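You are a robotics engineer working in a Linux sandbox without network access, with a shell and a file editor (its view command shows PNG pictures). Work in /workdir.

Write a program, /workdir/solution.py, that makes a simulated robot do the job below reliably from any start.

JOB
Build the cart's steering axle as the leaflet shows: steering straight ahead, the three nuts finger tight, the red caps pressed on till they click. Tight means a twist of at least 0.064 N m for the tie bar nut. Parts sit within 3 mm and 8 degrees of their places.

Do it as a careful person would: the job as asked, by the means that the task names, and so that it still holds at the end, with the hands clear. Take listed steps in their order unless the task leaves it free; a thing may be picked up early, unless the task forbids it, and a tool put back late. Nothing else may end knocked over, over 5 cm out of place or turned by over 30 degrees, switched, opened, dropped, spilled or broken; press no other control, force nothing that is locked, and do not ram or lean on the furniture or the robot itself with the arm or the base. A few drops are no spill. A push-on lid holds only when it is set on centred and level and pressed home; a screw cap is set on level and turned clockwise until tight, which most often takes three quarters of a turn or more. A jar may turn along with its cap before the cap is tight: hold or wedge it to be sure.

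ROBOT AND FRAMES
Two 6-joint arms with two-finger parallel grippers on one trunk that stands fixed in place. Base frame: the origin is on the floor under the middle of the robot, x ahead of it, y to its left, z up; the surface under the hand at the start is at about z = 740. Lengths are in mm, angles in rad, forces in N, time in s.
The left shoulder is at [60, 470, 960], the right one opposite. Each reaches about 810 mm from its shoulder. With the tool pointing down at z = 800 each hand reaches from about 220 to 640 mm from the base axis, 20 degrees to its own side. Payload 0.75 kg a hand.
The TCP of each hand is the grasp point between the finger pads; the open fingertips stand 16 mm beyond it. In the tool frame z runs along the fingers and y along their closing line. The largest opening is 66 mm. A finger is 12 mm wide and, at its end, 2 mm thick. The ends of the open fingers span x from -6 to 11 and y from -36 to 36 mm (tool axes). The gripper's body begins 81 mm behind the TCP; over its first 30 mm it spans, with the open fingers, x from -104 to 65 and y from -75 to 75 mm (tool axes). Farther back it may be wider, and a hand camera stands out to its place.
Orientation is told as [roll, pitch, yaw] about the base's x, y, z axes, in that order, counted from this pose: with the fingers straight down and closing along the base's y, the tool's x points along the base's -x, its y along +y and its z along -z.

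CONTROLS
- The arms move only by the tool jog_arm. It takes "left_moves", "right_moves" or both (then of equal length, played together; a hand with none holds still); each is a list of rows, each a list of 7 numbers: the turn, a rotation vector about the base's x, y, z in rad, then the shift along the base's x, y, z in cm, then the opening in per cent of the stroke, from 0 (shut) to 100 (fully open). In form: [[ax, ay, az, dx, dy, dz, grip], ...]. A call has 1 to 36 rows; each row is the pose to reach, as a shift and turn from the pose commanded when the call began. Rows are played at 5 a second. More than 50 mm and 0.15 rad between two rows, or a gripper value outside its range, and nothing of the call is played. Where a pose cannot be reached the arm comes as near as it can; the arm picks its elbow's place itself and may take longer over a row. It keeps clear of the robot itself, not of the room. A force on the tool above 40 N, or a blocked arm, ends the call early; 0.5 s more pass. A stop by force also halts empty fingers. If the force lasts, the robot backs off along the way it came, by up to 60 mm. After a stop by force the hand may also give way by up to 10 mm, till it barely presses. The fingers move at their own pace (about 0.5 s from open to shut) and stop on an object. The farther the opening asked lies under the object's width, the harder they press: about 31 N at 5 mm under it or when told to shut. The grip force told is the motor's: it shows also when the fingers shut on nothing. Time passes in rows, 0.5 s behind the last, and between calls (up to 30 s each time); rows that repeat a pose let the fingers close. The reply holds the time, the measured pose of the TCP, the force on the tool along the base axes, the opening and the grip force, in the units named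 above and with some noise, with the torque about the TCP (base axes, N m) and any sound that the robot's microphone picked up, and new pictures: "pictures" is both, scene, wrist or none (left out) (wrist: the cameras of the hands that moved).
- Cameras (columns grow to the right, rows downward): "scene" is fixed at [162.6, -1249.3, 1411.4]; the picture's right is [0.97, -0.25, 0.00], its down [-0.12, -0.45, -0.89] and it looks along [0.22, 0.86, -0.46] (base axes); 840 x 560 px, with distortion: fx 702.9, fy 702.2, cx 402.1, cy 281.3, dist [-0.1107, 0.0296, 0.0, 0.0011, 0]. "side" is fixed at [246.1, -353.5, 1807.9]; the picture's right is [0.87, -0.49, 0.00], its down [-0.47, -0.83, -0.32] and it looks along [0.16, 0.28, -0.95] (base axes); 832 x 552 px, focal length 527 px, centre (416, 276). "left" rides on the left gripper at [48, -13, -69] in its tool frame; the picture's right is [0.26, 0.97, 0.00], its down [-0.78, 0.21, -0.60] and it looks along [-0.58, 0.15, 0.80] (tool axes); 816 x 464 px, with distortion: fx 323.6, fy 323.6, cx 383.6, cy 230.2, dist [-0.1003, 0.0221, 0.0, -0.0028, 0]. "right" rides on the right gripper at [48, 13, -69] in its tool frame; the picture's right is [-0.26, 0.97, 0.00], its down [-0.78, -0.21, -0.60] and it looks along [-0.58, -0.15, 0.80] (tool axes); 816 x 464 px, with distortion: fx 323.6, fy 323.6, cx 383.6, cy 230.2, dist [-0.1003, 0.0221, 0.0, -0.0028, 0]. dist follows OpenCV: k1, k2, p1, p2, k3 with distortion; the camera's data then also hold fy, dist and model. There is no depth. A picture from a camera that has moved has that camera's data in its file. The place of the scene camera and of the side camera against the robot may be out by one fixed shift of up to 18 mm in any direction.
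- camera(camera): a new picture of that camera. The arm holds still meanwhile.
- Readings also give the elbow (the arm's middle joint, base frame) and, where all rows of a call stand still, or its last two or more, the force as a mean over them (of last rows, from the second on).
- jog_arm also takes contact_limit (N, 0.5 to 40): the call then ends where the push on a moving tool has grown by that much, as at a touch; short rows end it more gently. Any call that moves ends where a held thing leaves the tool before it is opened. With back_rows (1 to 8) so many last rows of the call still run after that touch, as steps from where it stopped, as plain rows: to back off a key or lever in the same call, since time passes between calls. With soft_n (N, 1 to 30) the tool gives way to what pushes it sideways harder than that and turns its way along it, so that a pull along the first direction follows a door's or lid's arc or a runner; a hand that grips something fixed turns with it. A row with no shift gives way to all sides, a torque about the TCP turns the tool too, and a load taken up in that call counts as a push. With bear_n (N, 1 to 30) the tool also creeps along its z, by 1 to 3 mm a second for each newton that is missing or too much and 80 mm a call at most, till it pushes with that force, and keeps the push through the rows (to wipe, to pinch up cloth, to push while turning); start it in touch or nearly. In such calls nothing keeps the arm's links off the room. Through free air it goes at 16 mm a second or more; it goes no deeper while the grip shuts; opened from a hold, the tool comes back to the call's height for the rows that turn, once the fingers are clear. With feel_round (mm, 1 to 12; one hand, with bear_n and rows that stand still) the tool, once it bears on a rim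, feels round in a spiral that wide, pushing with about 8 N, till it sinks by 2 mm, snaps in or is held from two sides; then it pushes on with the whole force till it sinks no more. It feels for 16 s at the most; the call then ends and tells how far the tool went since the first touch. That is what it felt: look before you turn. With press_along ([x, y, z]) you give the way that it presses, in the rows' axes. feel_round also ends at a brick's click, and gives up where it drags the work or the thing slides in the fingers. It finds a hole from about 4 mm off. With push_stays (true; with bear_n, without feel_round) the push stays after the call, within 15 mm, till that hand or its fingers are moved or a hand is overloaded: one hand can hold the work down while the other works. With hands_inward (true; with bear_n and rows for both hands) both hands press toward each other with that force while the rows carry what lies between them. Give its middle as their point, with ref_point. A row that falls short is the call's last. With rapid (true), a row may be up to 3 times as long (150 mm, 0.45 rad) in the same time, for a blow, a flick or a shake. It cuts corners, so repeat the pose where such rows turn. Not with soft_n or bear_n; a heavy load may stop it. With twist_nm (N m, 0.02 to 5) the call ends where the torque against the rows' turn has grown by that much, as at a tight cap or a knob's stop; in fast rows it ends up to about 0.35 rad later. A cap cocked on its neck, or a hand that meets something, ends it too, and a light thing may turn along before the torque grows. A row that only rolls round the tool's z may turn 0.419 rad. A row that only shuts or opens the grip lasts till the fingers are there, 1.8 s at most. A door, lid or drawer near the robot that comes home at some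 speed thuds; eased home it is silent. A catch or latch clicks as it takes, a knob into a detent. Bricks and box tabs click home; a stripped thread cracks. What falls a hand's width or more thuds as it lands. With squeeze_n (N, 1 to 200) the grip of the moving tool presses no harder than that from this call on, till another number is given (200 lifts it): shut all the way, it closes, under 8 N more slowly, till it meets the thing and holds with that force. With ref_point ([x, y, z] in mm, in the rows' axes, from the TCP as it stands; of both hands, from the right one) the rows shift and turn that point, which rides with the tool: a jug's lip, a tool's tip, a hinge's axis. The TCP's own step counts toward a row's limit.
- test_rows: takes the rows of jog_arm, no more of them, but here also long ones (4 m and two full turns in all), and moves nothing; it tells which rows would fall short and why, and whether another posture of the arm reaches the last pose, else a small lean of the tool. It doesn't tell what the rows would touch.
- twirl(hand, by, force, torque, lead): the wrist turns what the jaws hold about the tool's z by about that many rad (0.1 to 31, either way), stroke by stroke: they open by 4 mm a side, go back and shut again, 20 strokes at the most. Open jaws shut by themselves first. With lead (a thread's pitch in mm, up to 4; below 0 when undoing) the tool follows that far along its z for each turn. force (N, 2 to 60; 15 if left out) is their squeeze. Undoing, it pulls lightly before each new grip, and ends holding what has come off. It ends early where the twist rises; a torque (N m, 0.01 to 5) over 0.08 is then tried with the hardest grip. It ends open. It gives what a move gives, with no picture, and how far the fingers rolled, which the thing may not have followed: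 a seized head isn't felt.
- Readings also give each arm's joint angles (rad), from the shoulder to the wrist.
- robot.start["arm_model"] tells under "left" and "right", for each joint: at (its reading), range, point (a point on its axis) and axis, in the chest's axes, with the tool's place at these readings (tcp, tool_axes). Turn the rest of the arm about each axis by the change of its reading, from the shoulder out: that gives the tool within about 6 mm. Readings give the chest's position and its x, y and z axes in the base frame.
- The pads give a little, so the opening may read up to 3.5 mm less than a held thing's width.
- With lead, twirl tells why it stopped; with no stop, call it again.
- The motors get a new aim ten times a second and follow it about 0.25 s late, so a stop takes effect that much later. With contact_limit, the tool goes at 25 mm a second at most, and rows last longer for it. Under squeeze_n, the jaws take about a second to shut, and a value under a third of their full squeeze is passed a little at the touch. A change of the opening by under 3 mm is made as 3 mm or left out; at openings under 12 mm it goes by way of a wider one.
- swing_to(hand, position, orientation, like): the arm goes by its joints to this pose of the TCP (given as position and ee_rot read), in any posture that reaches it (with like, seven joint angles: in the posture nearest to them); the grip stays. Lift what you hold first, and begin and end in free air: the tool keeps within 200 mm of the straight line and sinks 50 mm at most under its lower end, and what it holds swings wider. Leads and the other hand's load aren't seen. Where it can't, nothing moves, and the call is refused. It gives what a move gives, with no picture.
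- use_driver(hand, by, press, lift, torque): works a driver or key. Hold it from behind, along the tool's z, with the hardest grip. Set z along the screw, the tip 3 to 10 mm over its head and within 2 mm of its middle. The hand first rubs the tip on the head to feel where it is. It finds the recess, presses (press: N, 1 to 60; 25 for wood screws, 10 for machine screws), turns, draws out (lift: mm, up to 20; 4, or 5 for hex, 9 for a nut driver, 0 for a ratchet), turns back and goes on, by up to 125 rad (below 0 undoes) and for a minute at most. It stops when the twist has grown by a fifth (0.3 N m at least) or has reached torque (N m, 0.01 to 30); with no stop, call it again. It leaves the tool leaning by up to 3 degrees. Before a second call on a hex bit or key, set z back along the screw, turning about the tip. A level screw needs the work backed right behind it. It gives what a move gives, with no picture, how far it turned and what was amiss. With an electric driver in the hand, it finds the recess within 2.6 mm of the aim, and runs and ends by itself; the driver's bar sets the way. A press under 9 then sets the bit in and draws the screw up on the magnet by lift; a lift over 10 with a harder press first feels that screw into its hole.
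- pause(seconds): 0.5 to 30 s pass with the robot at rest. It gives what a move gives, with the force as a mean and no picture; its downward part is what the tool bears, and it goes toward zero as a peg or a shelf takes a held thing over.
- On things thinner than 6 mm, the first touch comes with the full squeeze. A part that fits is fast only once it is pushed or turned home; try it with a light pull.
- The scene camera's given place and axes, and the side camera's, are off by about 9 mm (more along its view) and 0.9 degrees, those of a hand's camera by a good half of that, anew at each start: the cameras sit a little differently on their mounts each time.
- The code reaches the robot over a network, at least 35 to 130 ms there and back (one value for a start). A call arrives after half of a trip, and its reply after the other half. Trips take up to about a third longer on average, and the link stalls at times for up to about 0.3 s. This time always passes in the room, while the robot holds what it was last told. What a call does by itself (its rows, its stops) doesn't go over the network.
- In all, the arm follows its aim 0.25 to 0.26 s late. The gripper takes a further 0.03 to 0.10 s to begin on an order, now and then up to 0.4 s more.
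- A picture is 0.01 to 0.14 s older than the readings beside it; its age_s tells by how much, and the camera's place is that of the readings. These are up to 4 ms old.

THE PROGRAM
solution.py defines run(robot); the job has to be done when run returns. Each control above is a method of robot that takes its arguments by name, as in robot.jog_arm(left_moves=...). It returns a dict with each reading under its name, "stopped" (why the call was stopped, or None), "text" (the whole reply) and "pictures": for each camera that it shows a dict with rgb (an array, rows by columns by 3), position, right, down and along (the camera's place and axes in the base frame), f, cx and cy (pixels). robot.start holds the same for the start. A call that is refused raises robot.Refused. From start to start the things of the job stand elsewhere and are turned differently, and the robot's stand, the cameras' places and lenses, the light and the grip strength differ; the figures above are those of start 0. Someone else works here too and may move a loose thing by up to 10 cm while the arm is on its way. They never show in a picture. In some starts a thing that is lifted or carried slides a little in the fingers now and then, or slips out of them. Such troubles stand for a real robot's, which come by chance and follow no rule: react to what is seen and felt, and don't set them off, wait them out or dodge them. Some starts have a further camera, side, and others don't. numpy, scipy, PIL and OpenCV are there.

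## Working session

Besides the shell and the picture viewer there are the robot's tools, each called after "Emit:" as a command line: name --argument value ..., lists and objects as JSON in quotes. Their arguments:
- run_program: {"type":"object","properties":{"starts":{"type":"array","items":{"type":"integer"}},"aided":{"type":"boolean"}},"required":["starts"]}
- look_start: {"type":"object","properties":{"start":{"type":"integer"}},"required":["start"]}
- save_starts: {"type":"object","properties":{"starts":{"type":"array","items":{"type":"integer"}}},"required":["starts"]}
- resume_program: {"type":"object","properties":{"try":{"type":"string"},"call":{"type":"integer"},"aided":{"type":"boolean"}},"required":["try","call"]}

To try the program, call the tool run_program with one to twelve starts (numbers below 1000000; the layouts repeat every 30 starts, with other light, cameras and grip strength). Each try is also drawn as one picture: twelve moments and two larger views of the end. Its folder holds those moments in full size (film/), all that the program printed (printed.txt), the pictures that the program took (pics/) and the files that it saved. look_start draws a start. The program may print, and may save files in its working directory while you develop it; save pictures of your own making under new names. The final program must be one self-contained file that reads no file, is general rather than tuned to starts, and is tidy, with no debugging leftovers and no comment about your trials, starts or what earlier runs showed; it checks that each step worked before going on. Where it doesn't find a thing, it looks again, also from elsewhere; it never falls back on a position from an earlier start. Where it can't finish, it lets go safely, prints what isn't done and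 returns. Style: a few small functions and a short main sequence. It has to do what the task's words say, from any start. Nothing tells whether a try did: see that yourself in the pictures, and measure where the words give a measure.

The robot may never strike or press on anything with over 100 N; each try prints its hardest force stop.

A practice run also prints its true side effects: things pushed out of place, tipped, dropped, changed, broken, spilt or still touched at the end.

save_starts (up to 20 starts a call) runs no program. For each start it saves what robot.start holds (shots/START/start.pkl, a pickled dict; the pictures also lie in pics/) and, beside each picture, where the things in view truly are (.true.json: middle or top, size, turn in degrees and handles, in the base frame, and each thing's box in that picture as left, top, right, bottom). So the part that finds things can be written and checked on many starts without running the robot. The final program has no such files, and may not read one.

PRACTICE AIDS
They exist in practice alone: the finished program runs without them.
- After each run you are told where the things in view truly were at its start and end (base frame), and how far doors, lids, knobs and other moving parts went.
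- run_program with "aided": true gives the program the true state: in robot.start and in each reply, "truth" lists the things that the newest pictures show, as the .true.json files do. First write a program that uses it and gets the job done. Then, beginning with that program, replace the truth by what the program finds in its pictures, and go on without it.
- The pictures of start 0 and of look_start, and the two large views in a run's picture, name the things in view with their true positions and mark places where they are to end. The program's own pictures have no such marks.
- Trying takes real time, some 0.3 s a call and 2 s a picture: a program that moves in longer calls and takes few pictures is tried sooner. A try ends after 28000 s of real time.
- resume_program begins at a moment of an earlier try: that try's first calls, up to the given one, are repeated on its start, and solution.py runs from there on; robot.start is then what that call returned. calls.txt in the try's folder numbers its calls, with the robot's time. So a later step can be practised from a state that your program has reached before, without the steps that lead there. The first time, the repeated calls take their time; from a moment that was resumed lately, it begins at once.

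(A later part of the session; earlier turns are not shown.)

Emit:
run_program --starts '[3,9,16,2,11,15,18,20,21,23,24,29]' --aided true

```text
start 3: the program ran to its end; ended at 1861 s after 983 calls; force stops 3, the hardest at 41 N; side effects: none; picture: runs/027_start3/film.png
truly, at the start (base frame, mm): left steering knuckle middle [339.0, 199.0, 768.0], turned -1.0 degrees; right steering knuckle middle [607.0, -400.0, 768.0], turned -47.0 degrees; steering yoke middle [428.0, -488.0, 764.0], turned 107.0 degrees; steering tie bar middle [581.0, -50.0, 768.0], turned -90.0 degrees; thrust collar middle [288.0, -74.0, 752.0], turned -164.0 degrees; link spacer middle [337.0, 68.0, 757.0], turned -16.0 degrees; tie bar washer middle [385.0, -282.0, 762.0], turned -90.0 degrees; thrust collar middle [387.0, 281.0, 756.0], turned -18.0 degrees; link spacer middle [598.0, 196.0, 757.0], turned 133.0 degrees; tie bar washer middle [385.0, -334.0, 762.0], turned -90.0 degrees; thrust collar middle [382.0, 367.0, 756.0], turned 87.0 degrees; link spacer middle [301.0, 383.0, 748.0], turned 167.0 degrees; tie bar washer middle [385.0, -386.0, 762.0], turned -90.0 degrees; drawbar pin middle [284.0, -338.0, 762.0], turned 140.0 degrees; tie bar nut middle [301.0, -489.0, 744.0], turned -171.0 degrees; kingpin cap middle [348.0, -14.0, 759.0], turned -44.0 degrees
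truly, at the end (base frame, mm): left steering knuckle middle [471.0, 68.0, 816.0], turned -155.0 degrees; right steering knuckle middle [422.0, -235.0, 799.0], turned -153.0 degrees; steering yoke middle [428.0, -47.0, 810.0], turned -150.0 degrees; steering tie bar middle [582.0, -51.0, 768.0], turned -90.0 degrees; thrust collar middle [429.0, 92.0, 798.0], turned 45.0 degrees; link spacer middle [465.0, -259.0, 791.0], turned -103.0 degrees; tie bar washer middle [386.0, -283.0, 762.0], turned -90.0 degrees; thrust collar middle [429.0, -187.0, 782.0], turned -89.0 degrees; link spacer middle [421.0, -135.0, 786.0], turned -5.0 degrees; tie bar washer middle [386.0, -334.0, 762.0], turned -90.0 degrees; thrust collar middle [429.0, -47.0, 790.0], turned -63.0 degrees; link spacer middle [498.0, 125.0, 757.0], turned -34.0 degrees; tie bar washer middle [386.0, -386.0, 762.0], turned -90.0 degrees; drawbar pin middle [284.0, -338.0, 762.0], turned 140.0 degrees; tie bar nut middle [301.0, -489.0, 744.0], turned -171.0 degrees; kingpin cap middle [429.0, -190.0, 826.0], turned -101.0 degrees
] 32.8 of 32.0
[903 1724s] track yoke 0.14 [-0.6   0.02 -0.08] -61.6
[903 1724s] steer -63.0 [-3.8, 5.6, 2.0] 32.8
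[904 1725s] track yoke 0.11 [-0.34  0.01 -0.04] -62.0
[904 1725s] steer -64.5 [-4.4, 5.8, 7.1] 32.8
[905 1726s] track yoke 0.12 [-0.4   0.05 -0.06] -62.1
[905 1726s] steer -65.5 [-0.2, 0.5, 3.6] 32.8
[906 1728s] track yoke 0.13 [-0.43 -0.04 -0.19] -62.3
[906 1728s] steer -66.4 [-1.1, -1.6, 0.7] 32.8
[907 1729s] track yoke 0.13 [-0.42 -0.22 -0.1 ] -62.2
[907 1729s] steer -67.3 [-6.1, 6.5, 3.1] 32.8
[908 1730s] track yoke 0.12 [-0.33 -0.19 -0.14] -62.1
[908 1730s] steer -68.1 [-8.0, 9.2, 5.3] 32.8
[909 1731s] track yoke 0.11 [-0.18 -0.09  0.1 ] -62.1
[909 1731s] steer -69.0 [-6.3, 8.0, 5.3] 32.8
[910 1733s] track yoke 0.11 [-0.13 -0.26 -0.26] -62.2
[910 1733s] steer -70.0 [-8.6, 9.3, 5.0] 32.8
[911 1734s] track yoke 0.14 [-0.12 -0.03 -0.35] -62.2
[911 1734s] steer -70.8 [-9.3, 10.0, 6.3] 32.8
[912 1735s] track yoke 0.11 [ 0.08  0.17 -0.05] -62.6
[912 1735s] steer -71.7 [-9.0, 9.0, 6.6] 32.8
[917 1746s] track right knuckle 0.37 [0.23 1.76 0.32] -62.7
[919 1753s] track left knuckle 0.14 [ 0.33  0.12 -0.2 ] 27.9
[923 1759s] at grasp [ 0.37 -0.78  0.59 -0.33 -0.18  0.12]
[924 1761s] gripped [ 0.38  0.12 -0.28 -0.1  -0.12 -0.14] 4.0 of 22.0
[930 1769s] at grasp [-0.2  -0.25 -0.37  0.01  0.06 -0.23]
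[931 1770s] gripped [ 0.09  0.22 -2.84  0.1  -0.16  0.03] 3.6 of 22.0
[937 1778s] at grasp [-0.19 -0.68  0.64 -0.05 -0.24 -0.03]
[938 1780s] gripped [-0.2  -0.18 -0.46 -0.08 -0.2   0.36] 4.2 of 22.0
[943 1791s] track yoke 0.2 [0.96 0.2  0.07] -58.1
[948 1802s] at grasp [ 0.75 -0.96  1.68 -0.11  0.03 -0.13]
[950 1804s] gripped [ 0.37 -0.23  0.99  0.08  0.26 -0.02] 30.8 of 32.0
[951 1805s] track yoke 0.12 [ 0.23  0.22 -0.17] -62.7
[951 1805s] steer -63.0 [-3.0, 3.5, 0.8] 30.8
[956 1816s] track right knuckle 0.33 [0.61 1.62 0.32] -62.8
[958 1822s] track left knuckle 0.15 [ 0.63  0.24 -0.4 ] 25.8
[962 1829s] at grasp [ 0.12 -0.54  1.46 -0.18 -0.07  0.04]
[963 1831s] gripped [-0.08 -0.13  0.28 -0.08 -0.03  0.16] 4.4 of 22.0
[969 1839s] at grasp [ 1.71 -0.57  2.05 -0.26 -0.3   0.01]
[971 1842s] gripped [ 1.19  0.04  0.74 -0.26 -0.15 -0.16] 4.0 of 22.0
[977 1850s] at grasp [ 0.39  0.48 -0.43  0.51  0.03  0.19]
[978 1852s] gripped [ 1.85 -0.67 -0.46  0.24 -0.33  0.01] 3.8 of 22.0
Stopped, as the steering does not stay where it is set. Not done: the tie bar, the washers, the nuts, the drawbar pin, steering straight ahead.
[983 1861s] MARK end
real s 3138 cpu s 196

start 9: the program ran to its end; ended at 2357 s after 1127 calls; force stops 0; side effects: none; picture: runs/027_start9/film.png
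truly, at the start (base frame, mm): left steering knuckle middle [556.0, 256.0, 768.0], turned -167.0 degrees; right steering knuckle middle [507.0, -317.0, 768.0], turned -165.0 degrees; steering yoke middle [542.0, -523.0, 763.0], turned -128.0 degrees; steering tie bar middle [581.0, -50.0, 768.0], turned -90.0 degrees; thrust collar middle [581.0, 161.0, 756.0], turned 69.0 degrees; link spacer middle [458.0, 181.0, 757.0], turned 24.0 degrees; tie bar washer middle [385.0, -282.0, 762.0], turned -90.0 degrees; thrust collar middle [303.0, 274.0, 756.0], turned 130.0 degrees; link spacer middle [314.0, -29.0, 757.0], turned 111.0 degrees; tie bar washer middle [385.0, -334.0, 762.0], turned -90.0 degrees; thrust collar middle [421.0, 295.0, 756.0], turned -79.0 degrees; link spacer middle [326.0, 408.0, 745.0], turned -78.0 degrees; tie bar washer middle [385.0, -386.0, 762.0], turned -90.0 degrees; drawbar pin middle [307.0, -199.0, 774.0], turned -126.0 degrees; tie bar nut middle [430.0, -487.0, 744.0], turned -91.0 degrees; kingpin cap middle [255.0, -106.0, 747.0], turned -162.0 degrees
truly, at the end (base frame, mm): left steering knuckle middle [467.0, 118.0, 800.0], turned -89.0 degrees; right steering knuckle middle [467.0, -218.0, 800.0], turned -91.0 degrees; steering yoke middle [427.0, -50.0, 801.0], turned -89.0 degrees; steering tie bar middle [509.0, -50.0, 801.0], turned -90.0 degrees; thrust collar middle [429.0, 90.0, 781.0], turned 97.0 degrees; link spacer middle [509.0, 91.0, 794.0], turned 1.0 degrees; tie bar washer middle [509.0, 91.0, 804.0], turned -11.0 degrees; thrust collar middle [429.0, -191.0, 781.0], turned -123.0 degrees; link spacer middle [508.0, -191.0, 794.0], turned 27.0 degrees; tie bar washer middle [509.0, -50.0, 804.0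], turned -75.0 degrees; thrust collar middle [429.0, -50.0, 781.0], turned 115.0 degrees; link spacer middle [509.0, -49.0, 794.0], turned -130.0 degrees; tie bar washer middle [509.0, -191.0, 804.0], turned -102.0 degrees; drawbar pin middle [352.0, -51.0, 784.0], turned 76.0 degrees; tie bar nut middle [509.0, -49.0, 809.0], turned 124.0 degrees; kingpin cap middle [429.0, 90.0, 825.0], turned -177.0 degrees
.23] tilt 11
[1070 2239s] at grasp [-1.28 -0.78  0.03 -0.35  0.37  0.08]
[1071 2241s] gripped [ 1.3   0.92  0.28  0.26 -0.11  0.29] 18.6 of 20.0
[1072 2242s] in hand 0.73 18.6 [-0.16  0.06 -0.44] [ 0.03 -1.28  0.07]
[1075 2248s] set down [ 0.23 -0.96  1.05 -0.35 -0.13 -0.05]
[1078 2253s] examine drawbar pin 0.63 [-100.05 -214.96    8.09] moved [ -0.11 -18.02 -15.08] tilt 78
[1078 2253s] MARK drawbar pin
[1080 2261s] examine drawbar pin -0.4 [-101.65 -223.09   22.  ] moved [-1.6  -8.13 13.91] tilt 0
Trying again, as the drawbar pin is not where it was seen.
[1080 2261s] MARK drawbar pin
[1082 2267s] identify drawbar pin [-102. -230.] [ -99. -214.    8.] 0.89 78
[1084 2275s] examine drawbar pin 0.98 [-101.6  -214.25    8.25] moved [-2.5  -0.36  0.08] tilt 78
[1084 2275s] plan right 8.1 True [-78.     0.63   6.7 ] tilt 48
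[1087 2279s] at grasp [ 1.62 -0.24  0.71  0.16 -0.32 -0.24]
[1088 2281s] gripped [ 1.82 -0.23  0.71  0.22 -0.4  -0.27] 18.9 of 20.0
[1089 2283s] in hand 0.87 18.9 [0.75 0.65 0.15] [ 0.27 -1.81 -0.22]
[1091 2289s] in hand 0.53 18.6 [-0.04 -1.38 -0.27] [ 0.24  1.98 -0.13]
[1091 2289s] track yoke 0.57 [ 0.65 -0.68  0.78] 4.6
[1092 2291s] lined up [0. 0.] [ 0.09 -0.16 33.24  0.2   0.29 -0.06]
[1093 2292s] threading [-0.62  0.   22.85  0.07 -0.27  0.33] rise 30 [0.1, -0.2, 1.4]
[1094 2293s] down 0 [-0.6   0.34  7.25 -0.04 -0.22  0.37] [-0.6, 0.1, 0.8]
[1095 2294s] down 0 [-0.2   2.88  1.96  0.47 -0.42  0.54] [-2.2, -0.6, 5.7]
[1098 2299s] track yoke 0.54 [ 0.11 -0.55  0.7 ] 1.8
[1098 2299s] seat drawbar pin 0.74 0.76 [ 0.35 -0.52  3.95]
[1098 2299s] MARK set_steering
[1099 2302s] track yoke 0.68 [ 0.58 -0.25  0.57] 2.6
[1103 2309s] at grasp [-1.14  0.3   0.14  0.16  0.24 -0.02]
[1104 2310s] gripped [-0.43  0.32 -0.14  0.06 -0.04  0.16] 21.8 of 22.0
[1105 2312s] track right knuckle 0.35 [-0.18  0.13  0.44] 0.7
[1105 2312s] steer 0.3 [3.8, 1.7, 0.8] 21.8
[1109 2318s] track right knuckle 0.48 [0.86 0.35 0.96] 0.8
[1111 2324s] track left knuckle 0.62 [ 0.85 -0.47 -0.49] 2.4
[1116 2334s] at grasp [ 0.39 -0.17  0.55  0.18 -0.21  0.21]
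[1117 2336s] gripped [-0.18 -0.5  -0.03 -0.06  0.12 -0.09] 21.8 of 22.0
[1118 2337s] track right knuckle 0.32 [0.39 0.15 0.47] -1.0
[1118 2337s] steer -1.1 [0.1, 1.6, -1.0] 21.8
[1122 2343s] track yoke 0.52 [ 0.32 -0.52  0.42] 0.8
[1123 2345s] track right knuckle 0.57 [ 0.29 -0.8   0.32] 0.4
[1125 2352s] track left knuckle 0.6 [ 0.91 -0.45 -0.32] 0.8
The steering axle is built.
[1127 2357s] MARK end
real s 4293 cpu s 257

start 16: the program ran to its end; ended at 2099 s after 1011 calls; force stops 0; side effects: none; picture: runs/027_start16/film.png
truly, at the start (base frame, mm): left steering knuckle middle [540.0, 229.0, 768.0], turned -72.0 degrees; right steering knuckle middle [471.0, -252.0, 768.0], turned -10.0 degrees; steering yoke middle [518.0, -439.0, 766.0], turned 174.0 degrees; steering tie bar middle [581.0, 0.0, 768.0], turned -90.0 degrees; thrust collar middle [288.0, 180.0, 752.0], turned -113.0 degrees; link spacer middle [436.0, 188.0, 757.0], turned 111.0 degrees; tie bar washer middle [385.0, -232.0, 762.0], turned -90.0 degrees; thrust collar middle [333.0, 12.0, 756.0], turned -76.0 degrees; link spacer middle [276.0, 224.0, 748.0], turned 93.0 degrees; tie bar washer middle [385.0, -284.0, 762.0], turned -90.0 degrees; thrust collar middle [476.0, 407.0, 756.0], turned 49.0 degrees; link spacer middle [313.0, 367.0, 757.0], turned -31.0 degrees; tie bar washer middle [385.0, -336.0, 762.0], turned -90.0 degrees; drawbar pin middle [342.0, -180.0, 774.0], turned 127.0 degrees; tie bar nut middle [596.0, -242.0, 756.0], turned -6.0 degrees; kingpin cap middle [360.0, 278.0, 759.0], turned 55.0 degrees
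truly, at the end (base frame, mm): left steering knuckle middle [466.0, 167.0, 800.0], turned -91.0 degrees; right steering knuckle middle [466.0, -167.0, 800.0], turned -90.0 degrees; steering yoke middle [425.0, 0.0, 801.0], turned -91.0 degrees; steering tie bar middle [508.0, -1.0, 801.0], turned -90.0 degrees; thrust collar middle [428.0, 140.0, 781.0], turned -164.0 degrees; link spacer middle [507.0, 139.0, 794.0], turned -106.0 degrees; tie bar washer middle [508.0, 0.0, 804.0], turned -30.0 degrees; thrust collar middle [427.0, -140.0, 781.0], turned -74.0 degrees; link spacer middle [508.0, -1.0, 794.0], turned -103.0 degrees; tie bar washer middle [508.0, -141.0, 804.0], turned -80.0 degrees; link spacer middle [507.0, -140.0, 794.0], turned -136.0 degrees; tie bar washer middle [508.0, 139.0, 804.0], turned -30.0 degrees; drawbar pin middle [350.0, 1.0, 784.0], turned 124.0 degrees; tie bar nut middle [508.0, 139.0, 809.0], turned 60.0 degrees; kingpin cap middle [427.0, 0.0, 825.0], turned 44.0 degrees; tie bar nut middle [508.0, -1.0, 809.0], turned 128.0 degrees
58 1981s] track right knuckle 0.59 [-0.14  0.33 -0.26] -0.6
[960 1988s] track left knuckle 0.6 [-0.35 -0.18 -0.18] -0.4
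[961 1991s] track yoke 0.6 [-0.78 -0.3  -0.33] 0.7
[963 1999s] track right knuckle 0.58 [-0.63  0.2   0.51] -1.0
[965 2005s] track left knuckle 0.58 [-0.5   0.02 -0.49] -0.4
[965 2005s] MARK drawbar pin
[968 2018s] examine drawbar pin 0.96 [ -86.35 -179.97   21.79] moved [-0.01  0.06 -0.15] tilt 0
[968 2018s] plan right 0.6 True [-78.     0.32   6.7 ] tilt 0
[971 2022s] at grasp [-0.53 -0.27  0.   -0.07  0.25  0.26]
[972 2023s] gripped [-0.54 -0.16 -0.1  -0.1   0.21  0.26] 18.6 of 20.0
[973 2025s] in hand 0.88 18.6 [ 0.45 -0.12 -0.26] [0.03 1.35 0.  ]
[975 2028s] in hand 0.81 18.6 [ 0.    0.04 -0.08] [0.08 0.94 0.01]
[975 2028s] track yoke 0.59 [-0.51 -0.09 -0.44] 0.2
[977 2031s] lined up [0. 0.] [ 0.21  0.21 31.69 -0.09  0.12  0.1 ]
[978 2032s] threading [ 2.17  3.21 29.55  0.96 -0.68  0.1 ] rise 30 [1.9, 2.6, 9.5]
[980 2034s] in hand 0.75 18.6 [-0.04 -0.24 -0.15] [0.   0.08 0.01]
[980 2034s] track yoke 0.57 [-0.17 -0.75 -0.42] -1.5
[982 2037s] lined up [-0.75 -1.  ] [-1.03 -0.49 33.17  0.34  0.11  0.2 ]
[983 2038s] threading [-0.46 -0.86 23.04  0.08 -0.01 -0.19] rise 30 [1.4, 1.2, 0.8]
[984 2039s] down 0 [ 0.1   0.1   7.51 -0.15 -0.09 -0.18] [-1.0, 0.6, 1.6]
[985 2041s] down 0 [ 0.79  2.07  2.26  0.26 -0.31 -0.24] [0.1, 1.1, 5.9]
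[988 2046s] track yoke 0.58 [-0.54  0.03 -0.58] -2.7
[988 2046s] seat drawbar pin 0.73 0.89 [ 0.52 -0.29  3.12]
[988 2046s] MARK set_steering
[989 2050s] track yoke 0.66 [-0.63 -0.16 -0.23] -2.2
[993 2056s] at grasp [ 0.65  0.54  0.09  0.19 -0.13 -0.1 ]
[994 2058s] gripped [-0.15  0.25 -1.34  0.08 -0.07 -0.15] 21.4 of 22.0
[995 2059s] track right knuckle 0.38 [-0.55 -0.26 -0.04] -1.7
[995 2059s] steer -0.1 [-2.8, -1.5, 0.2] 21.4
[996 2060s] track right knuckle 0.38 [-0.55 -0.59  0.07] -0.9
[996 2060s] steer 1.6 [-4.1, -4.5, 1.5] 21.4
[997 2062s] track right knuckle 0.39 [-0.73 -0.3   0.05] -0.6
[997 2062s] steer 2.4 [-6.7, -5.2, 1.7] 21.4
[998 2063s] track right knuckle 0.4 [-0.61 -0.24 -0.05] -0.5
[998 2063s] steer 3.3 [-5.3, -4.2, 2.2] 21.4
[1002 2069s] track right knuckle 0.55 [-0.67 -0.15  0.28] -0.4
[1004 2075s] track left knuckle 0.56 [-0.26  0.05  0.15] -0.8
[1005 2079s] track yoke 0.6 [-0.63 -0.18 -0.54] -0.3
[1007 2087s] track right knuckle 0.52 [-0.57  0.1   0.28] -0.4
[1009 2094s] track left knuckle 0.56 [-0.46  0.15  0.27] -0.9
The steering axle is built.
[1011 2098s] MARK end
real s 4138 cpu s 257

start 2: the program ran to its end; ended at 1944 s after 932 calls; force stops 0; side effects: none; picture: runs/027_start2/film.png
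truly, at the start (base frame, mm): left steering knuckle middle [522.0, 246.0, 768.0], turned -90.0 degrees; right steering knuckle middle [520.0, -309.0, 768.0], turned -96.0 degrees; steering yoke middle [347.0, -492.0, 764.0], turned -71.0 degrees; steering tie bar middle [581.0, -50.0, 768.0], turned -90.0 degrees; thrust collar middle [534.0, 90.0, 756.0], turned -124.0 degrees; link spacer middle [298.0, 82.0, 757.0], turned -20.0 degrees; tie bar washer middle [385.0, -282.0, 762.0], turned -90.0 degrees; thrust collar middle [611.0, 98.0, 756.0], turned 43.0 degrees; link spacer middle [538.0, 182.0, 757.0], turned -26.0 degrees; tie bar washer middle [385.0, -334.0, 762.0], turned -90.0 degrees; thrust collar middle [438.0, 381.0, 752.0], turned -173.0 degrees; link spacer middle [316.0, 362.0, 757.0], turned -141.0 degrees; tie bar washer middle [385.0, -386.0, 762.0], turned -90.0 degrees; drawbar pin middle [280.0, -347.0, 762.0], turned 84.0 degrees; tie bar nut middle [609.0, -375.0, 756.0], turned 27.0 degrees; kingpin cap middle [300.0, 240.0, 759.0], turned 77.0 degrees
truly, at the end (base frame, mm): left steering knuckle middle [467.0, 117.0, 800.0], turned -91.0 degrees; right steering knuckle middle [467.0, -218.0, 800.0], turned -91.0 degrees; steering yoke middle [426.0, -50.0, 801.0], turned -89.0 degrees; steering tie bar middle [508.0, -50.0, 801.0], turned -90.0 degrees; thrust collar middle [428.0, -190.0, 781.0], turned -166.0 degrees; link spacer middle [508.0, -191.0, 794.0], turned -41.0 degrees; tie bar washer middle [508.0, -50.0, 804.0], turned -77.0 degrees; thrust collar middle [428.0, -50.0, 781.0], turned 1.0 degrees; link spacer middle [509.0, 89.0, 794.0], turned -57.0 degrees; tie bar washer middle [508.0, 89.0, 804.0], turned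 -48.0 degrees; thrust collar middle [428.0, 90.0, 781.0], turned 66.0 degrees; link spacer middle [508.0, -50.0, 794.0], turned -164.0 degrees; tie bar washer middle [508.0, -191.0, 804.0], turned -77.0 degrees; drawbar pin middle [351.0, -51.0, 784.0], turned 119.0 degrees; tie bar nut middle [508.0, -49.0, 809.0], turned 122.0 degrees; kingpin cap middle [428.0, -190.0, 825.0], turned 171.0 degrees
s] CALL jog_arm stopped in row 3 (right hand): the torque grew by the amount asked; the commanded pose is now the measured one []
[881 1836s] stroke True 0.13 False 12.3 [1.9, -0.5, 5.0] [0.04, 0.03, 0.03] [('ar nut', [456.0, -125.0, 809.0], 52.0, 1)]
[883 1840s] track right knuckle 0.45 [-0.42  0.3   0.57] -70.9
[883 1840s] MARK set_steering
[884 1842s] track yoke 0.67 [0.44 0.14 0.57] -69.7
[889 1854s] at grasp [-0.2  -0.82 -1.01 -0.14  0.14  0.07]
[890 1856s] gripped [ 0.34 -0.25 -1.81  0.    0.04 -0.31] 33.0 of 32.0
[891 1857s] track yoke 0.57 [ 0.06 -0.13  0.48] -53.1
[891 1857s] steer -52.6 [2.4, 4.6, 1.6] 33.0
[892 1859s] track yoke 0.61 [ 0.09 -0.3   0.45] -36.0
[892 1859s] steer -35.4 [4.3, 5.6, 0.7] 33.0
[893 1860s] track yoke 0.72 [ 0.03 -0.37  0.4 ] -18.4
[893 1860s] steer -18.2 [3.9, 5.5, -0.5] 33.0
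[894 1862s] track yoke 0.69 [-0.49 -0.57  0.7 ] -2.0
[894 1862s] steer -1.5 [2.7, 3.5, 0.0] 33.0
[895 1864s] track yoke 0.73 [-0.19 -0.21  0.47] -0.0
[895 1864s] steer 0.4 [3.6, 3.5, 0.8] 33.0
[899 1871s] track right knuckle 0.49 [ 0.1  -0.04  0.98] -1.0
[901 1877s] track left knuckle 0.52 [ 0.4  -0.54  0.32] -1.5
[903 1884s] track yoke 0.56 [-0.26 -0.05  0.98] 0.1
[904 1886s] track right knuckle 0.4 [ 0.14 -0.78  0.54] -0.7
[906 1893s] track left knuckle 0.5 [ 0.33 -0.52  0.43] 2.6
[906 1893s] MARK drawbar pin
[909 1904s] examine drawbar pin 0.98 [-148.62 -297.36   10.32] moved [0.28 0.49 0.32] tilt 0
[909 1904s] plan right 0.3 True [-77.97  -2.16   6.7 ] tilt 0
[912 1908s] at grasp [-0.7   0.12 -1.31 -0.11  0.21  0.05]
[913 1910s] gripped [-0.8   0.12 -1.41 -0.13  0.25  0.34] 18.6 of 20.0
[914 1912s] in hand 0.64 18.6 [ 0.36 -0.19 -1.29] [-0.07  1.88  0.01]
[916 1915s] in hand 0.86 18.6 [0.02 1.04 0.4 ] [ 0.03 -0.53  0.02]
[916 1915s] track yoke 0.54 [-0.13 -0.52  0.25] -0.6
[920 1920s] lined up [0. 0.] [ 0.82  0.64 32.83  0.07  0.09 -0.04]
[921 1921s] threading [-0.34 -1.28 23.72 -0.08  0.04  0.13] rise 30 [1.1, 1.1, 1.7]
[922 1922s] down 0 [-0.   -1.05  9.94 -0.12 -0.01 -0.01] [0.7, 0.2, 0.8]
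[923 1923s] down 0 [ 0.2  -0.55  1.73  0.02 -0.19 -0.23] [0.4, -0.5, 4.5]
[926 1928s] track yoke 0.54 [-0.1  -0.43  0.19] 0.0
[926 1928s] seat drawbar pin 0.9 0.91 [ 0.45 -0.46  2.83]
[926 1928s] MARK set_steering
[927 1930s] track yoke 0.51 [-0.07  0.05  0.46] 0.4
[928 1932s] track right knuckle 0.53 [ 0.12 -0.03  0.93] -0.6
[930 1939s] track left knuckle 0.47 [ 0.43 -0.48  0.29] -0.7
The steering axle is built.
[932 1944s] MARK end
real s 3890 cpu s 248

start 11: the program ran to its end; ended at 3776 s after 2005 calls; force stops 0; side effects: none; picture: runs/027_start11/film.png
truly, at the start (base frame, mm): left steering knuckle middle [493.0, 316.0, 768.0], turned 102.0 degrees; right steering knuckle middle [566.0, -467.0, 756.0], turned -95.0 degrees; steering yoke middle [367.0, -438.0, 763.0], turned 98.0 degrees; steering tie bar middle [581.0, 0.0, 768.0], turned -90.0 degrees; thrust collar middle [345.0, 26.0, 756.0], turned -35.0 degrees; link spacer middle [520.0, 130.0, 757.0], turned 91.0 degrees; tie bar washer middle [385.0, -232.0, 762.0], turned -90.0 degrees; thrust collar middle [414.0, 196.0, 756.0], turned -180.0 degrees; link spacer middle [507.0, 208.0, 757.0], turned 40.0 degrees; tie bar washer middle [385.0, -284.0, 762.0], turned -90.0 degrees; thrust collar middle [460.0, 419.0, 756.0], turned 57.0 degrees; link spacer middle [367.0, 410.0, 757.0], turned -139.0 degrees; tie bar washer middle [385.0, -336.0, 762.0], turned -90.0 degrees; drawbar pin middle [294.0, -142.0, 774.0], turned 17.0 degrees; tie bar nut middle [533.0, -358.0, 756.0], turned -51.0 degrees; kingpin cap middle [404.0, 308.0, 759.0], turned 60.0 degrees
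truly, at the end (base frame, mm): left steering knuckle middle [472.0, 120.0, 800.0], turned -150.0 degrees; right steering knuckle middle [455.0, -180.0, 801.0], turned -111.0 degrees; steering yoke middle [427.0, -2.0, 802.0], turned -62.0 degrees; steering tie bar middle [484.0, -130.0, 791.0], turned -91.0 degrees; thrust collar middle [428.0, -140.0, 782.0], turned -37.0 degrees; link spacer middle [469.0, 70.0, 794.0], turned 49.0 degrees; tie bar washer middle [469.0, 70.0, 800.0], turned 125.0 degrees; thrust collar middle [428.0, 139.0, 782.0], turned -161.0 degrees; link spacer middle [499.0, 36.0, 794.0], turned 105.0 degrees; tie bar washer middle [378.0, -100.0, 753.0], turned 52.0 degrees; thrust collar middle [428.0, -1.0, 782.0], turned 30.0 degrees; link spacer middle [503.0, -168.0, 793.0], turned 128.0 degrees; tie bar washer middle [473.0, 70.0, 755.0], turned 32.0 degrees; drawbar pin middle [294.0, -142.0, 774.0], turned 17.0 degrees; tie bar nut middle [483.0, -42.0, 797.0], turned 128.0 degrees; kingpin cap middle [429.0, -1.0, 826.0], turned 37.0 degrees
ned up [0. 0.] [ 0.17  0.63  6.63 -0.02 -0.06  0.39]
[1936 3675s] threading [ 0.04 -0.38 -1.76 -0.11  0.08  0.2 ] rise 3.0 [0.7, 0.5, 0.5]
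[1939 3680s] pull 10 [ 0.31  0.08 13.1 ] [-2.4, -2.6, -1.2] 12.2
[1941 3684s] in hand 0.47 12.2 [-0.17  0.19  0.17] [ 0.14  0.13 -0.01]
[1941 3684s] track yoke 0.45 [ 0.15 -0.41  0.02] -42.9
[1941 3684s] stud [-0.36  0.76 -0.03] 0.48
[1946 3689s] lined up [-1.75 -0.25] [-3.72 -1.13  2.68 -0.39  0.52  0.07]
[1947 3690s] threading [-0.37 -0.12 -2.97  0.15 -0.09 -0.18] rise 3.0 [1.3, 1.4, 0.1]
[1950 3695s] pull 10 [ 2.1   1.1  12.39] [-2.4, -1.3, -1.5] 12.2
[1952 3699s] in hand 0.47 12.2 [-0.49  0.04 -0.11] [ 0.13  0.14 -0.03]
[1952 3699s] track yoke 0.46 [ 0.45 -0.24  0.22] -44.1
[1952 3699s] stud [-0.28 -0.26  0.01] 0.39
[1957 3704s] lined up [ 2.  -0.5] [ 1.5  -0.28  6.51  0.17 -0.06  0.05]
[1958 3705s] threading [ 1.4  -0.66 -2.97 -0.13  0.29  0.01] rise 3.0 [-4.2, -4.3, 1.0]
[1961 3710s] pull 10 [1.8  1.3  9.39] [3.9, 4.8, -0.4] 12.2
[1963 3714s] in hand 0.57 12.2 [ 0.82 -0.04  0.18] [0.07 0.08 0.02]
[1963 3714s] track yoke 0.45 [ 0.15 -0.22  0.12] -44.4
[1963 3714s] stud [ 0.01 -0.25  0.01] 0.38
[1968 3719s] lined up [-1.5   1.75] [-1.36  0.91  5.73  0.01 -0.1  -0.01]
[1969 3720s] threading [-1.37  2.41 -0.58  0.01 -0.1   0.  ] rise 3.0 [-0.9, -1.0, 1.1]
[1972 3725s] pull 10 [0.1  1.59 7.87] [2.8, 2.3, -1.5] 12.2
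[1974 3729s] in hand 0.49 12.2 [-0.32 -0.03 -0.01] [0.11 0.11 0.  ]
[1974 3729s] track yoke 0.45 [ 0.18 -0.26 -0.08] -44.1
[1974 3729s] stud [ 0.17 -0.35  0.01] 0.4
[1979 3734s] lined up [-0.75 -2.25] [-1.82 -3.32  2.26 -0.12  0.22 -0.1 ]
[1980 3736s] threading [-0.59 -2.17 -0.56  0.04 -0.01  0.14] rise 3.0 [-2.6, -2.1, 1.5]
[1983 3740s] pull 10 [ 1.81  0.59 13.21] [-1.1, -0.2, -1.5] 12.2
[1985 3744s] in hand 0.52 12.2 [-0.3   0.04 -0.04] [ 0.12  0.09 -0.04]
[1985 3744s] track yoke 0.45 [ 0.22 -0.32 -0.06] -44.1
[1985 3744s] stud [-0.56 -0.59  0.01] 0.31
[1990 3750s] lined up [1.25 2.25] [0.23 2.49 4.27 0.02 0.17 0.12]
[1991 3751s] threading [ 0.84  2.67 -1.43 -0.08  0.11  0.13] rise 3.0 [-0.8, -0.6, 1.3]
[1994 3755s] pull 10 [ 0.62 -0.42  9.34] [-1.4, -0.6, -2.4] 12.2
Trying again, as the nut does not go on its pin.
Stopped, as the nut does not go on its pin. Not done: the nuts, the drawbar pin, steering straight ahead.
[2000 3767s] set down [ 0.64  2.01  3.48  0.34 -0.3   0.08]
[2003 3771s] examine nut 0.83 [-95.92   4.28   4.04] moved [ 3.16  1.87 -3.64] tilt 0
[2005 3776s] MARK end
real s 5040 cpu s 341

start 15: the program ran to its end; ended at 2955 s after 1273 calls; force stops 0; side effects: st hitch pin on the floor; picture: runs/027_start15/film.png
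truly, at the start (base frame, mm): left steering knuckle middle [569.0, 181.0, 768.0], turned 144.0 degrees; right steering knuckle middle [599.0, -393.0, 769.0], turned 108.0 degrees; steering yoke middle [388.0, -571.0, 763.0], turned 130.0 degrees; steering tie bar middle [581.0, -100.0, 768.0], turned -90.0 degrees; thrust collar middle [529.0, 6.0, 756.0], turned -5.0 degrees; link spacer middle [502.0, 70.0, 757.0], turned -110.0 degrees; tie bar washer middle [385.0, -332.0, 762.0], turned -90.0 degrees; thrust collar middle [417.0, 135.0, 756.0], turned -163.0 degrees; link spacer middle [445.0, 217.0, 757.0], turned 58.0 degrees; tie bar washer middle [385.0, -384.0, 762.0], turned -90.0 degrees; thrust collar middle [492.0, 275.0, 756.0], turned -179.0 degrees; link spacer middle [411.0, 316.0, 757.0], turned -104.0 degrees; tie bar washer middle [385.0, -436.0, 762.0], turned -90.0 degrees; drawbar pin middle [503.0, -284.0, 774.0], turned 165.0 degrees; tie bar nut middle [442.0, -404.0, 756.0], turned -20.0 degrees; kingpin cap middle [305.0, 78.0, 759.0], turned 19.0 degrees
truly, at the end (base frame, mm): left steering knuckle middle [468.0, 66.0, 800.0], turned -92.0 degrees; right steering knuckle middle [466.0, -269.0, 800.0], turned -92.0 degrees; steering yoke middle [427.0, -100.0, 801.0], turned -91.0 degrees; steering tie bar middle [508.0, -102.0, 801.0], turned -90.0 degrees; thrust collar middle [429.0, 40.0, 781.0], turned -47.0 degrees; link spacer middle [508.0, 37.0, 794.0], turned -167.0 degrees; tie bar washer middle [508.0, -243.0, 804.0], turned -99.0 degrees; thrust collar middle [429.0, -100.0, 781.0], turned -170.0 degrees; link spacer middle [509.0, -102.0, 794.0], turned -14.0 degrees; tie bar washer middle [509.0, -102.0, 804.0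], turned -109.0 degrees; thrust collar middle [429.0, -240.0, 781.0], turned 77.0 degrees; link spacer middle [509.0, -243.0, 794.0], turned -155.0 degrees; tie bar washer middle [508.0, 37.0, 804.0], turned -26.0 degrees; drawbar pin middle [177.0, -310.0, 8.0], turned 148.0 degrees; tie bar nut middle [509.0, -243.0, 809.0], turned 56.0 degrees; kingpin cap middle [429.0, -100.0, 825.0], turned 1.0 degrees
 -0.21] -61.9
[876 1762s] nut taken [-0.89  0.42  0.06 -0.26  0.34  0.12] opening 12.3 height 0.3
[877 1764s] CALL jog_arm stopped in row 3 (right hand): the torque grew by the amount asked; the commanded pose is now the measured one []
[878 1764s] stroke True 0.02 False 12.3 [-1.1, -1.3, 3.9] [0.09, -0.14, 0.01] [('ar nut', [465.0, -311.0, 809.0], -5.0, 1)]
[880 1768s] track right knuckle 0.39 [-0.16  0.31  0.03] -63.2
[880 1768s] MARK set_steering
[881 1770s] track yoke 0.65 [ 0.59 -0.12  0.48] -62.0
[886 1781s] at grasp [-0.6   0.13 -0.31 -0.24  0.1   0.03]
[887 1783s] gripped [-0.62  0.3  -1.64  0.08  0.22  0.04] 32.6 of 32.0
[888 1784s] track yoke 0.55 [ 0.8  -0.7  -0.02] -45.1
[888 1784s] steer -44.8 [3.9, 3.4, 0.9] 32.3
[889 1786s] track yoke 0.72 [ 1.13 -0.48 -0.04] -29.2
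[889 1786s] steer -27.7 [2.5, 2.4, 2.4] 32.3
[890 1788s] track yoke 0.64 [ 0.76 -0.18 -0.04] -11.8
[890 1788s] steer -10.5 [5.0, 5.9, 0.6] 32.3
[891 1789s] track yoke 0.65 [ 0.74 -0.33 -0.05] -1.2
[891 1789s] steer -0.4 [5.4, 6.1, -0.9] 32.3
[895 1796s] track right knuckle 0.5 [0.14 0.2  0.56] -2.5
[897 1802s] track left knuckle 0.62 [0.8  0.34 0.42] -2.4
[899 1809s] track yoke 0.75 [ 0.58  0.39 -0.05] -1.4
[900 1811s] track right knuckle 0.55 [ 0.62  0.33 -0.37] -2.5
[902 1818s] track left knuckle 0.62 [0.66 0.18 0.25] -2.4
[902 1818s] MARK drawbar pin
[905 1830s] examine drawbar pin -1.0 [-102.33 -203.78   22.  ] moved [-0.21 -2.35  0.05] tilt 0
Trying again, as the drawbar pin is not where it was seen.
[905 1830s] MARK drawbar pin
Trying again, as no drawbar pin is to be found.
[938 1931s] MARK drawbar pin
Trying again, as no drawbar pin is to be found.
[973 2044s] MARK drawbar pin
Trying again, as no drawbar pin is to be found.
[1006 2143s] MARK drawbar pin
Trying again, as no drawbar pin is to be found.
[1040 2246s] MARK drawbar pin
Trying again, as no drawbar pin is to be found.
[1072 2338s] MARK drawbar pin
Trying again, as no drawbar pin is to be found.
[1105 2440s] MARK drawbar pin
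Trying again, as no drawbar pin is to be found.
[1140 2548s] MARK drawbar pin
Trying again, as no drawbar pin is to be found.
[1172 2648s] MARK drawbar pin
Trying again, as no drawbar pin is to be found.
[1204 2750s] MARK drawbar pin
Trying again, as no drawbar pin is to be found.
[1237 2851s] MARK drawbar pin
Trying again, as no drawbar pin is to be found.
Stopped, as no drawbar pin is to be found. Not done: the drawbar pin, steering straight ahead.
[1273 2955s] MARK end
real s 4508 cpu s 246

start 18: the program ran to its end; ended at 1846 s after 899 calls; force stops 0; side effects: none; picture: runs/027_start18/film.png
truly, at the start (base frame, mm): left steering knuckle middle [520.0, 260.0, 768.0], turned -113.0 degrees; right steering knuckle middle [501.0, -531.0, 756.0], turned -74.0 degrees; steering yoke middle [501.0, -435.0, 768.0], turned -90.0 degrees; steering tie bar middle [581.0, -50.0, 768.0], turned -90.0 degrees; thrust collar middle [342.0, -97.0, 756.0], turned 118.0 degrees; link spacer middle [504.0, 15.0, 757.0], turned 179.0 degrees; tie bar washer middle [385.0, -282.0, 762.0], turned -90.0 degrees; thrust collar middle [482.0, 148.0, 756.0], turned -29.0 degrees; link spacer middle [360.0, 34.0, 757.0], turned 72.0 degrees; tie bar washer middle [385.0, -334.0, 762.0], turned -90.0 degrees; thrust collar middle [404.0, 378.0, 751.0], turned 146.0 degrees; link spacer middle [310.0, 387.0, 745.0], turned 40.0 degrees; tie bar washer middle [385.0, -386.0, 762.0], turned -90.0 degrees; drawbar pin middle [287.0, -246.0, 762.0], turned -26.0 degrees; tie bar nut middle [344.0, -485.0, 744.0], turned -1.0 degrees; kingpin cap middle [260.0, -78.0, 747.0], turned 116.0 degrees
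truly, at the end (base frame, mm): left steering knuckle middle [467.0, 63.0, 800.0], turned -160.0 degrees; right steering knuckle middle [416.0, -236.0, 800.0], turned -160.0 degrees; steering yoke middle [428.0, -48.0, 801.0], turned -161.0 degrees; steering tie bar middle [455.0, -125.0, 801.0], turned -90.0 degrees; thrust collar middle [429.0, -191.0, 781.0], turned 94.0 degrees; link spacer middle [456.0, 15.0, 794.0], turned 164.0 degrees; tie bar washer middle [456.0, 15.0, 804.0], turned -33.0 degrees; thrust collar middle [428.0, -51.0, 781.0], turned -119.0 degrees; link spacer middle [457.0, -265.0, 794.0], turned -36.0 degrees; tie bar washer middle [455.0, -126.0, 804.0], turned -64.0 degrees; thrust collar middle [428.0, 89.0, 781.0], turned 154.0 degrees; link spacer middle [455.0, -126.0, 794.0], turned -88.0 degrees; tie bar washer middle [457.0, -265.0, 804.0], turned -90.0 degrees; drawbar pin middle [287.0, -246.0, 762.0], turned -26.0 degrees; tie bar nut middle [344.0, -485.0, 744.0], turned -1.0 degrees; kingpin cap middle [428.0, -50.0, 825.0], turned 98.0 degrees
by the amount asked; the commanded pose is now the measured one []
[861 1743s] stroke False 3.55 False 12.1 [0.5, 0.3, 1.7] [-0.12, 0.12, 0.05] []
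[864 1748s] track yoke 0.37 [ 0.69 -1.01 -0.09] -69.6
[867 1752s] nut taken [-0.23  1.27  1.05  0.   -0.19  0.02] opening 12.1 height 0.5
[868 1753s] CALL jog_arm stopped in row 3 (right hand): the torque grew by the amount asked; the commanded pose is now the measured one []
[869 1754s] stroke True 0.03 False 12.3 [-0.7, 0.8, 2.6] [0.03, 0.06, 0.0] []
[871 1757s] track yoke 0.49 [ 0.27 -0.72 -0.2 ] -70.6
[871 1757s] MARK nut
[875 1772s] examine nut 0.96 [405.34 338.46  -8.03] moved [ 1.88  3.57 -2.52] tilt 180
Trying again, as no hand can take the nut.
[875 1772s] MARK nut
[877 1779s] examine nut 0.92 [406.84 337.49  -8.02] moved [ 1.5  -0.97  0.01] tilt 180
Trying again, as no hand can take the nut.
[877 1779s] MARK nut
[879 1785s] examine nut 0.99 [410.37 339.53  -4.69] moved [3.53 2.04 3.34] tilt 90
Trying again, as no hand can take the nut.
[879 1785s] MARK nut
[881 1791s] examine nut 0.96 [406.2  344.34  -7.98] moved [-4.18  4.8  -3.29] tilt 180
Trying again, as no hand can take the nut.
[881 1791s] MARK nut
[883 1798s] examine nut 0.94 [414.13 338.17  -4.64] moved [ 7.94 -6.17  3.34] tilt 90
Trying again, as no hand can take the nut.
[883 1798s] MARK nut
[885 1805s] examine nut 0.98 [406.59 333.18  -8.03] moved [-7.54 -4.99 -3.38] tilt 180
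Trying again, as no hand can take the nut.
[885 1805s] MARK nut
[887 1812s] examine nut 0.96 [415.36 344.64  -8.01] moved [ 8.77 11.46  0.02] tilt 180
Trying again, as no hand can take the nut.
[887 1812s] MARK nut
[889 1818s] examine nut 0.9 [414.97 334.78  -8.04] moved [-0.39 -9.87 -0.04] tilt 180
Trying again, as no hand can take the nut.
[889 1818s] MARK nut
[891 1824s] examine nut 0.95 [417.47 334.57  -8.03] moved [ 2.49 -0.21  0.01] tilt 180
Trying again, as no hand can take the nut.
[891 1824s] MARK nut
[893 1830s] examine nut 1.0 [414.01 337.56  -8.01] moved [-3.46  2.99  0.03] tilt 180
Trying again, as no hand can take the nut.
[893 1830s] MARK nut
[895 1836s] examine nut 0.94 [407.8  335.21  -8.  ] moved [-6.2  -2.35  0.01] tilt 180
Trying again, as no hand can take the nut.
[895 1836s] MARK nut
[897 1841s] examine nut 0.96 [411.62 342.44  -5.49] moved [3.82 7.22 2.51] tilt 90
Trying again, as no hand can take the nut.
Stopped, as no hand can take the nut. Not done: the nuts, the drawbar pin, steering straight ahead.
[899 1846s] MARK end
real s 3234 cpu s 253

start 20: the program ran to its end; ended at 1593 s after 688 calls; force stops 8, the hardest at 63 N; side effects: none; picture: runs/027_start20/film.png
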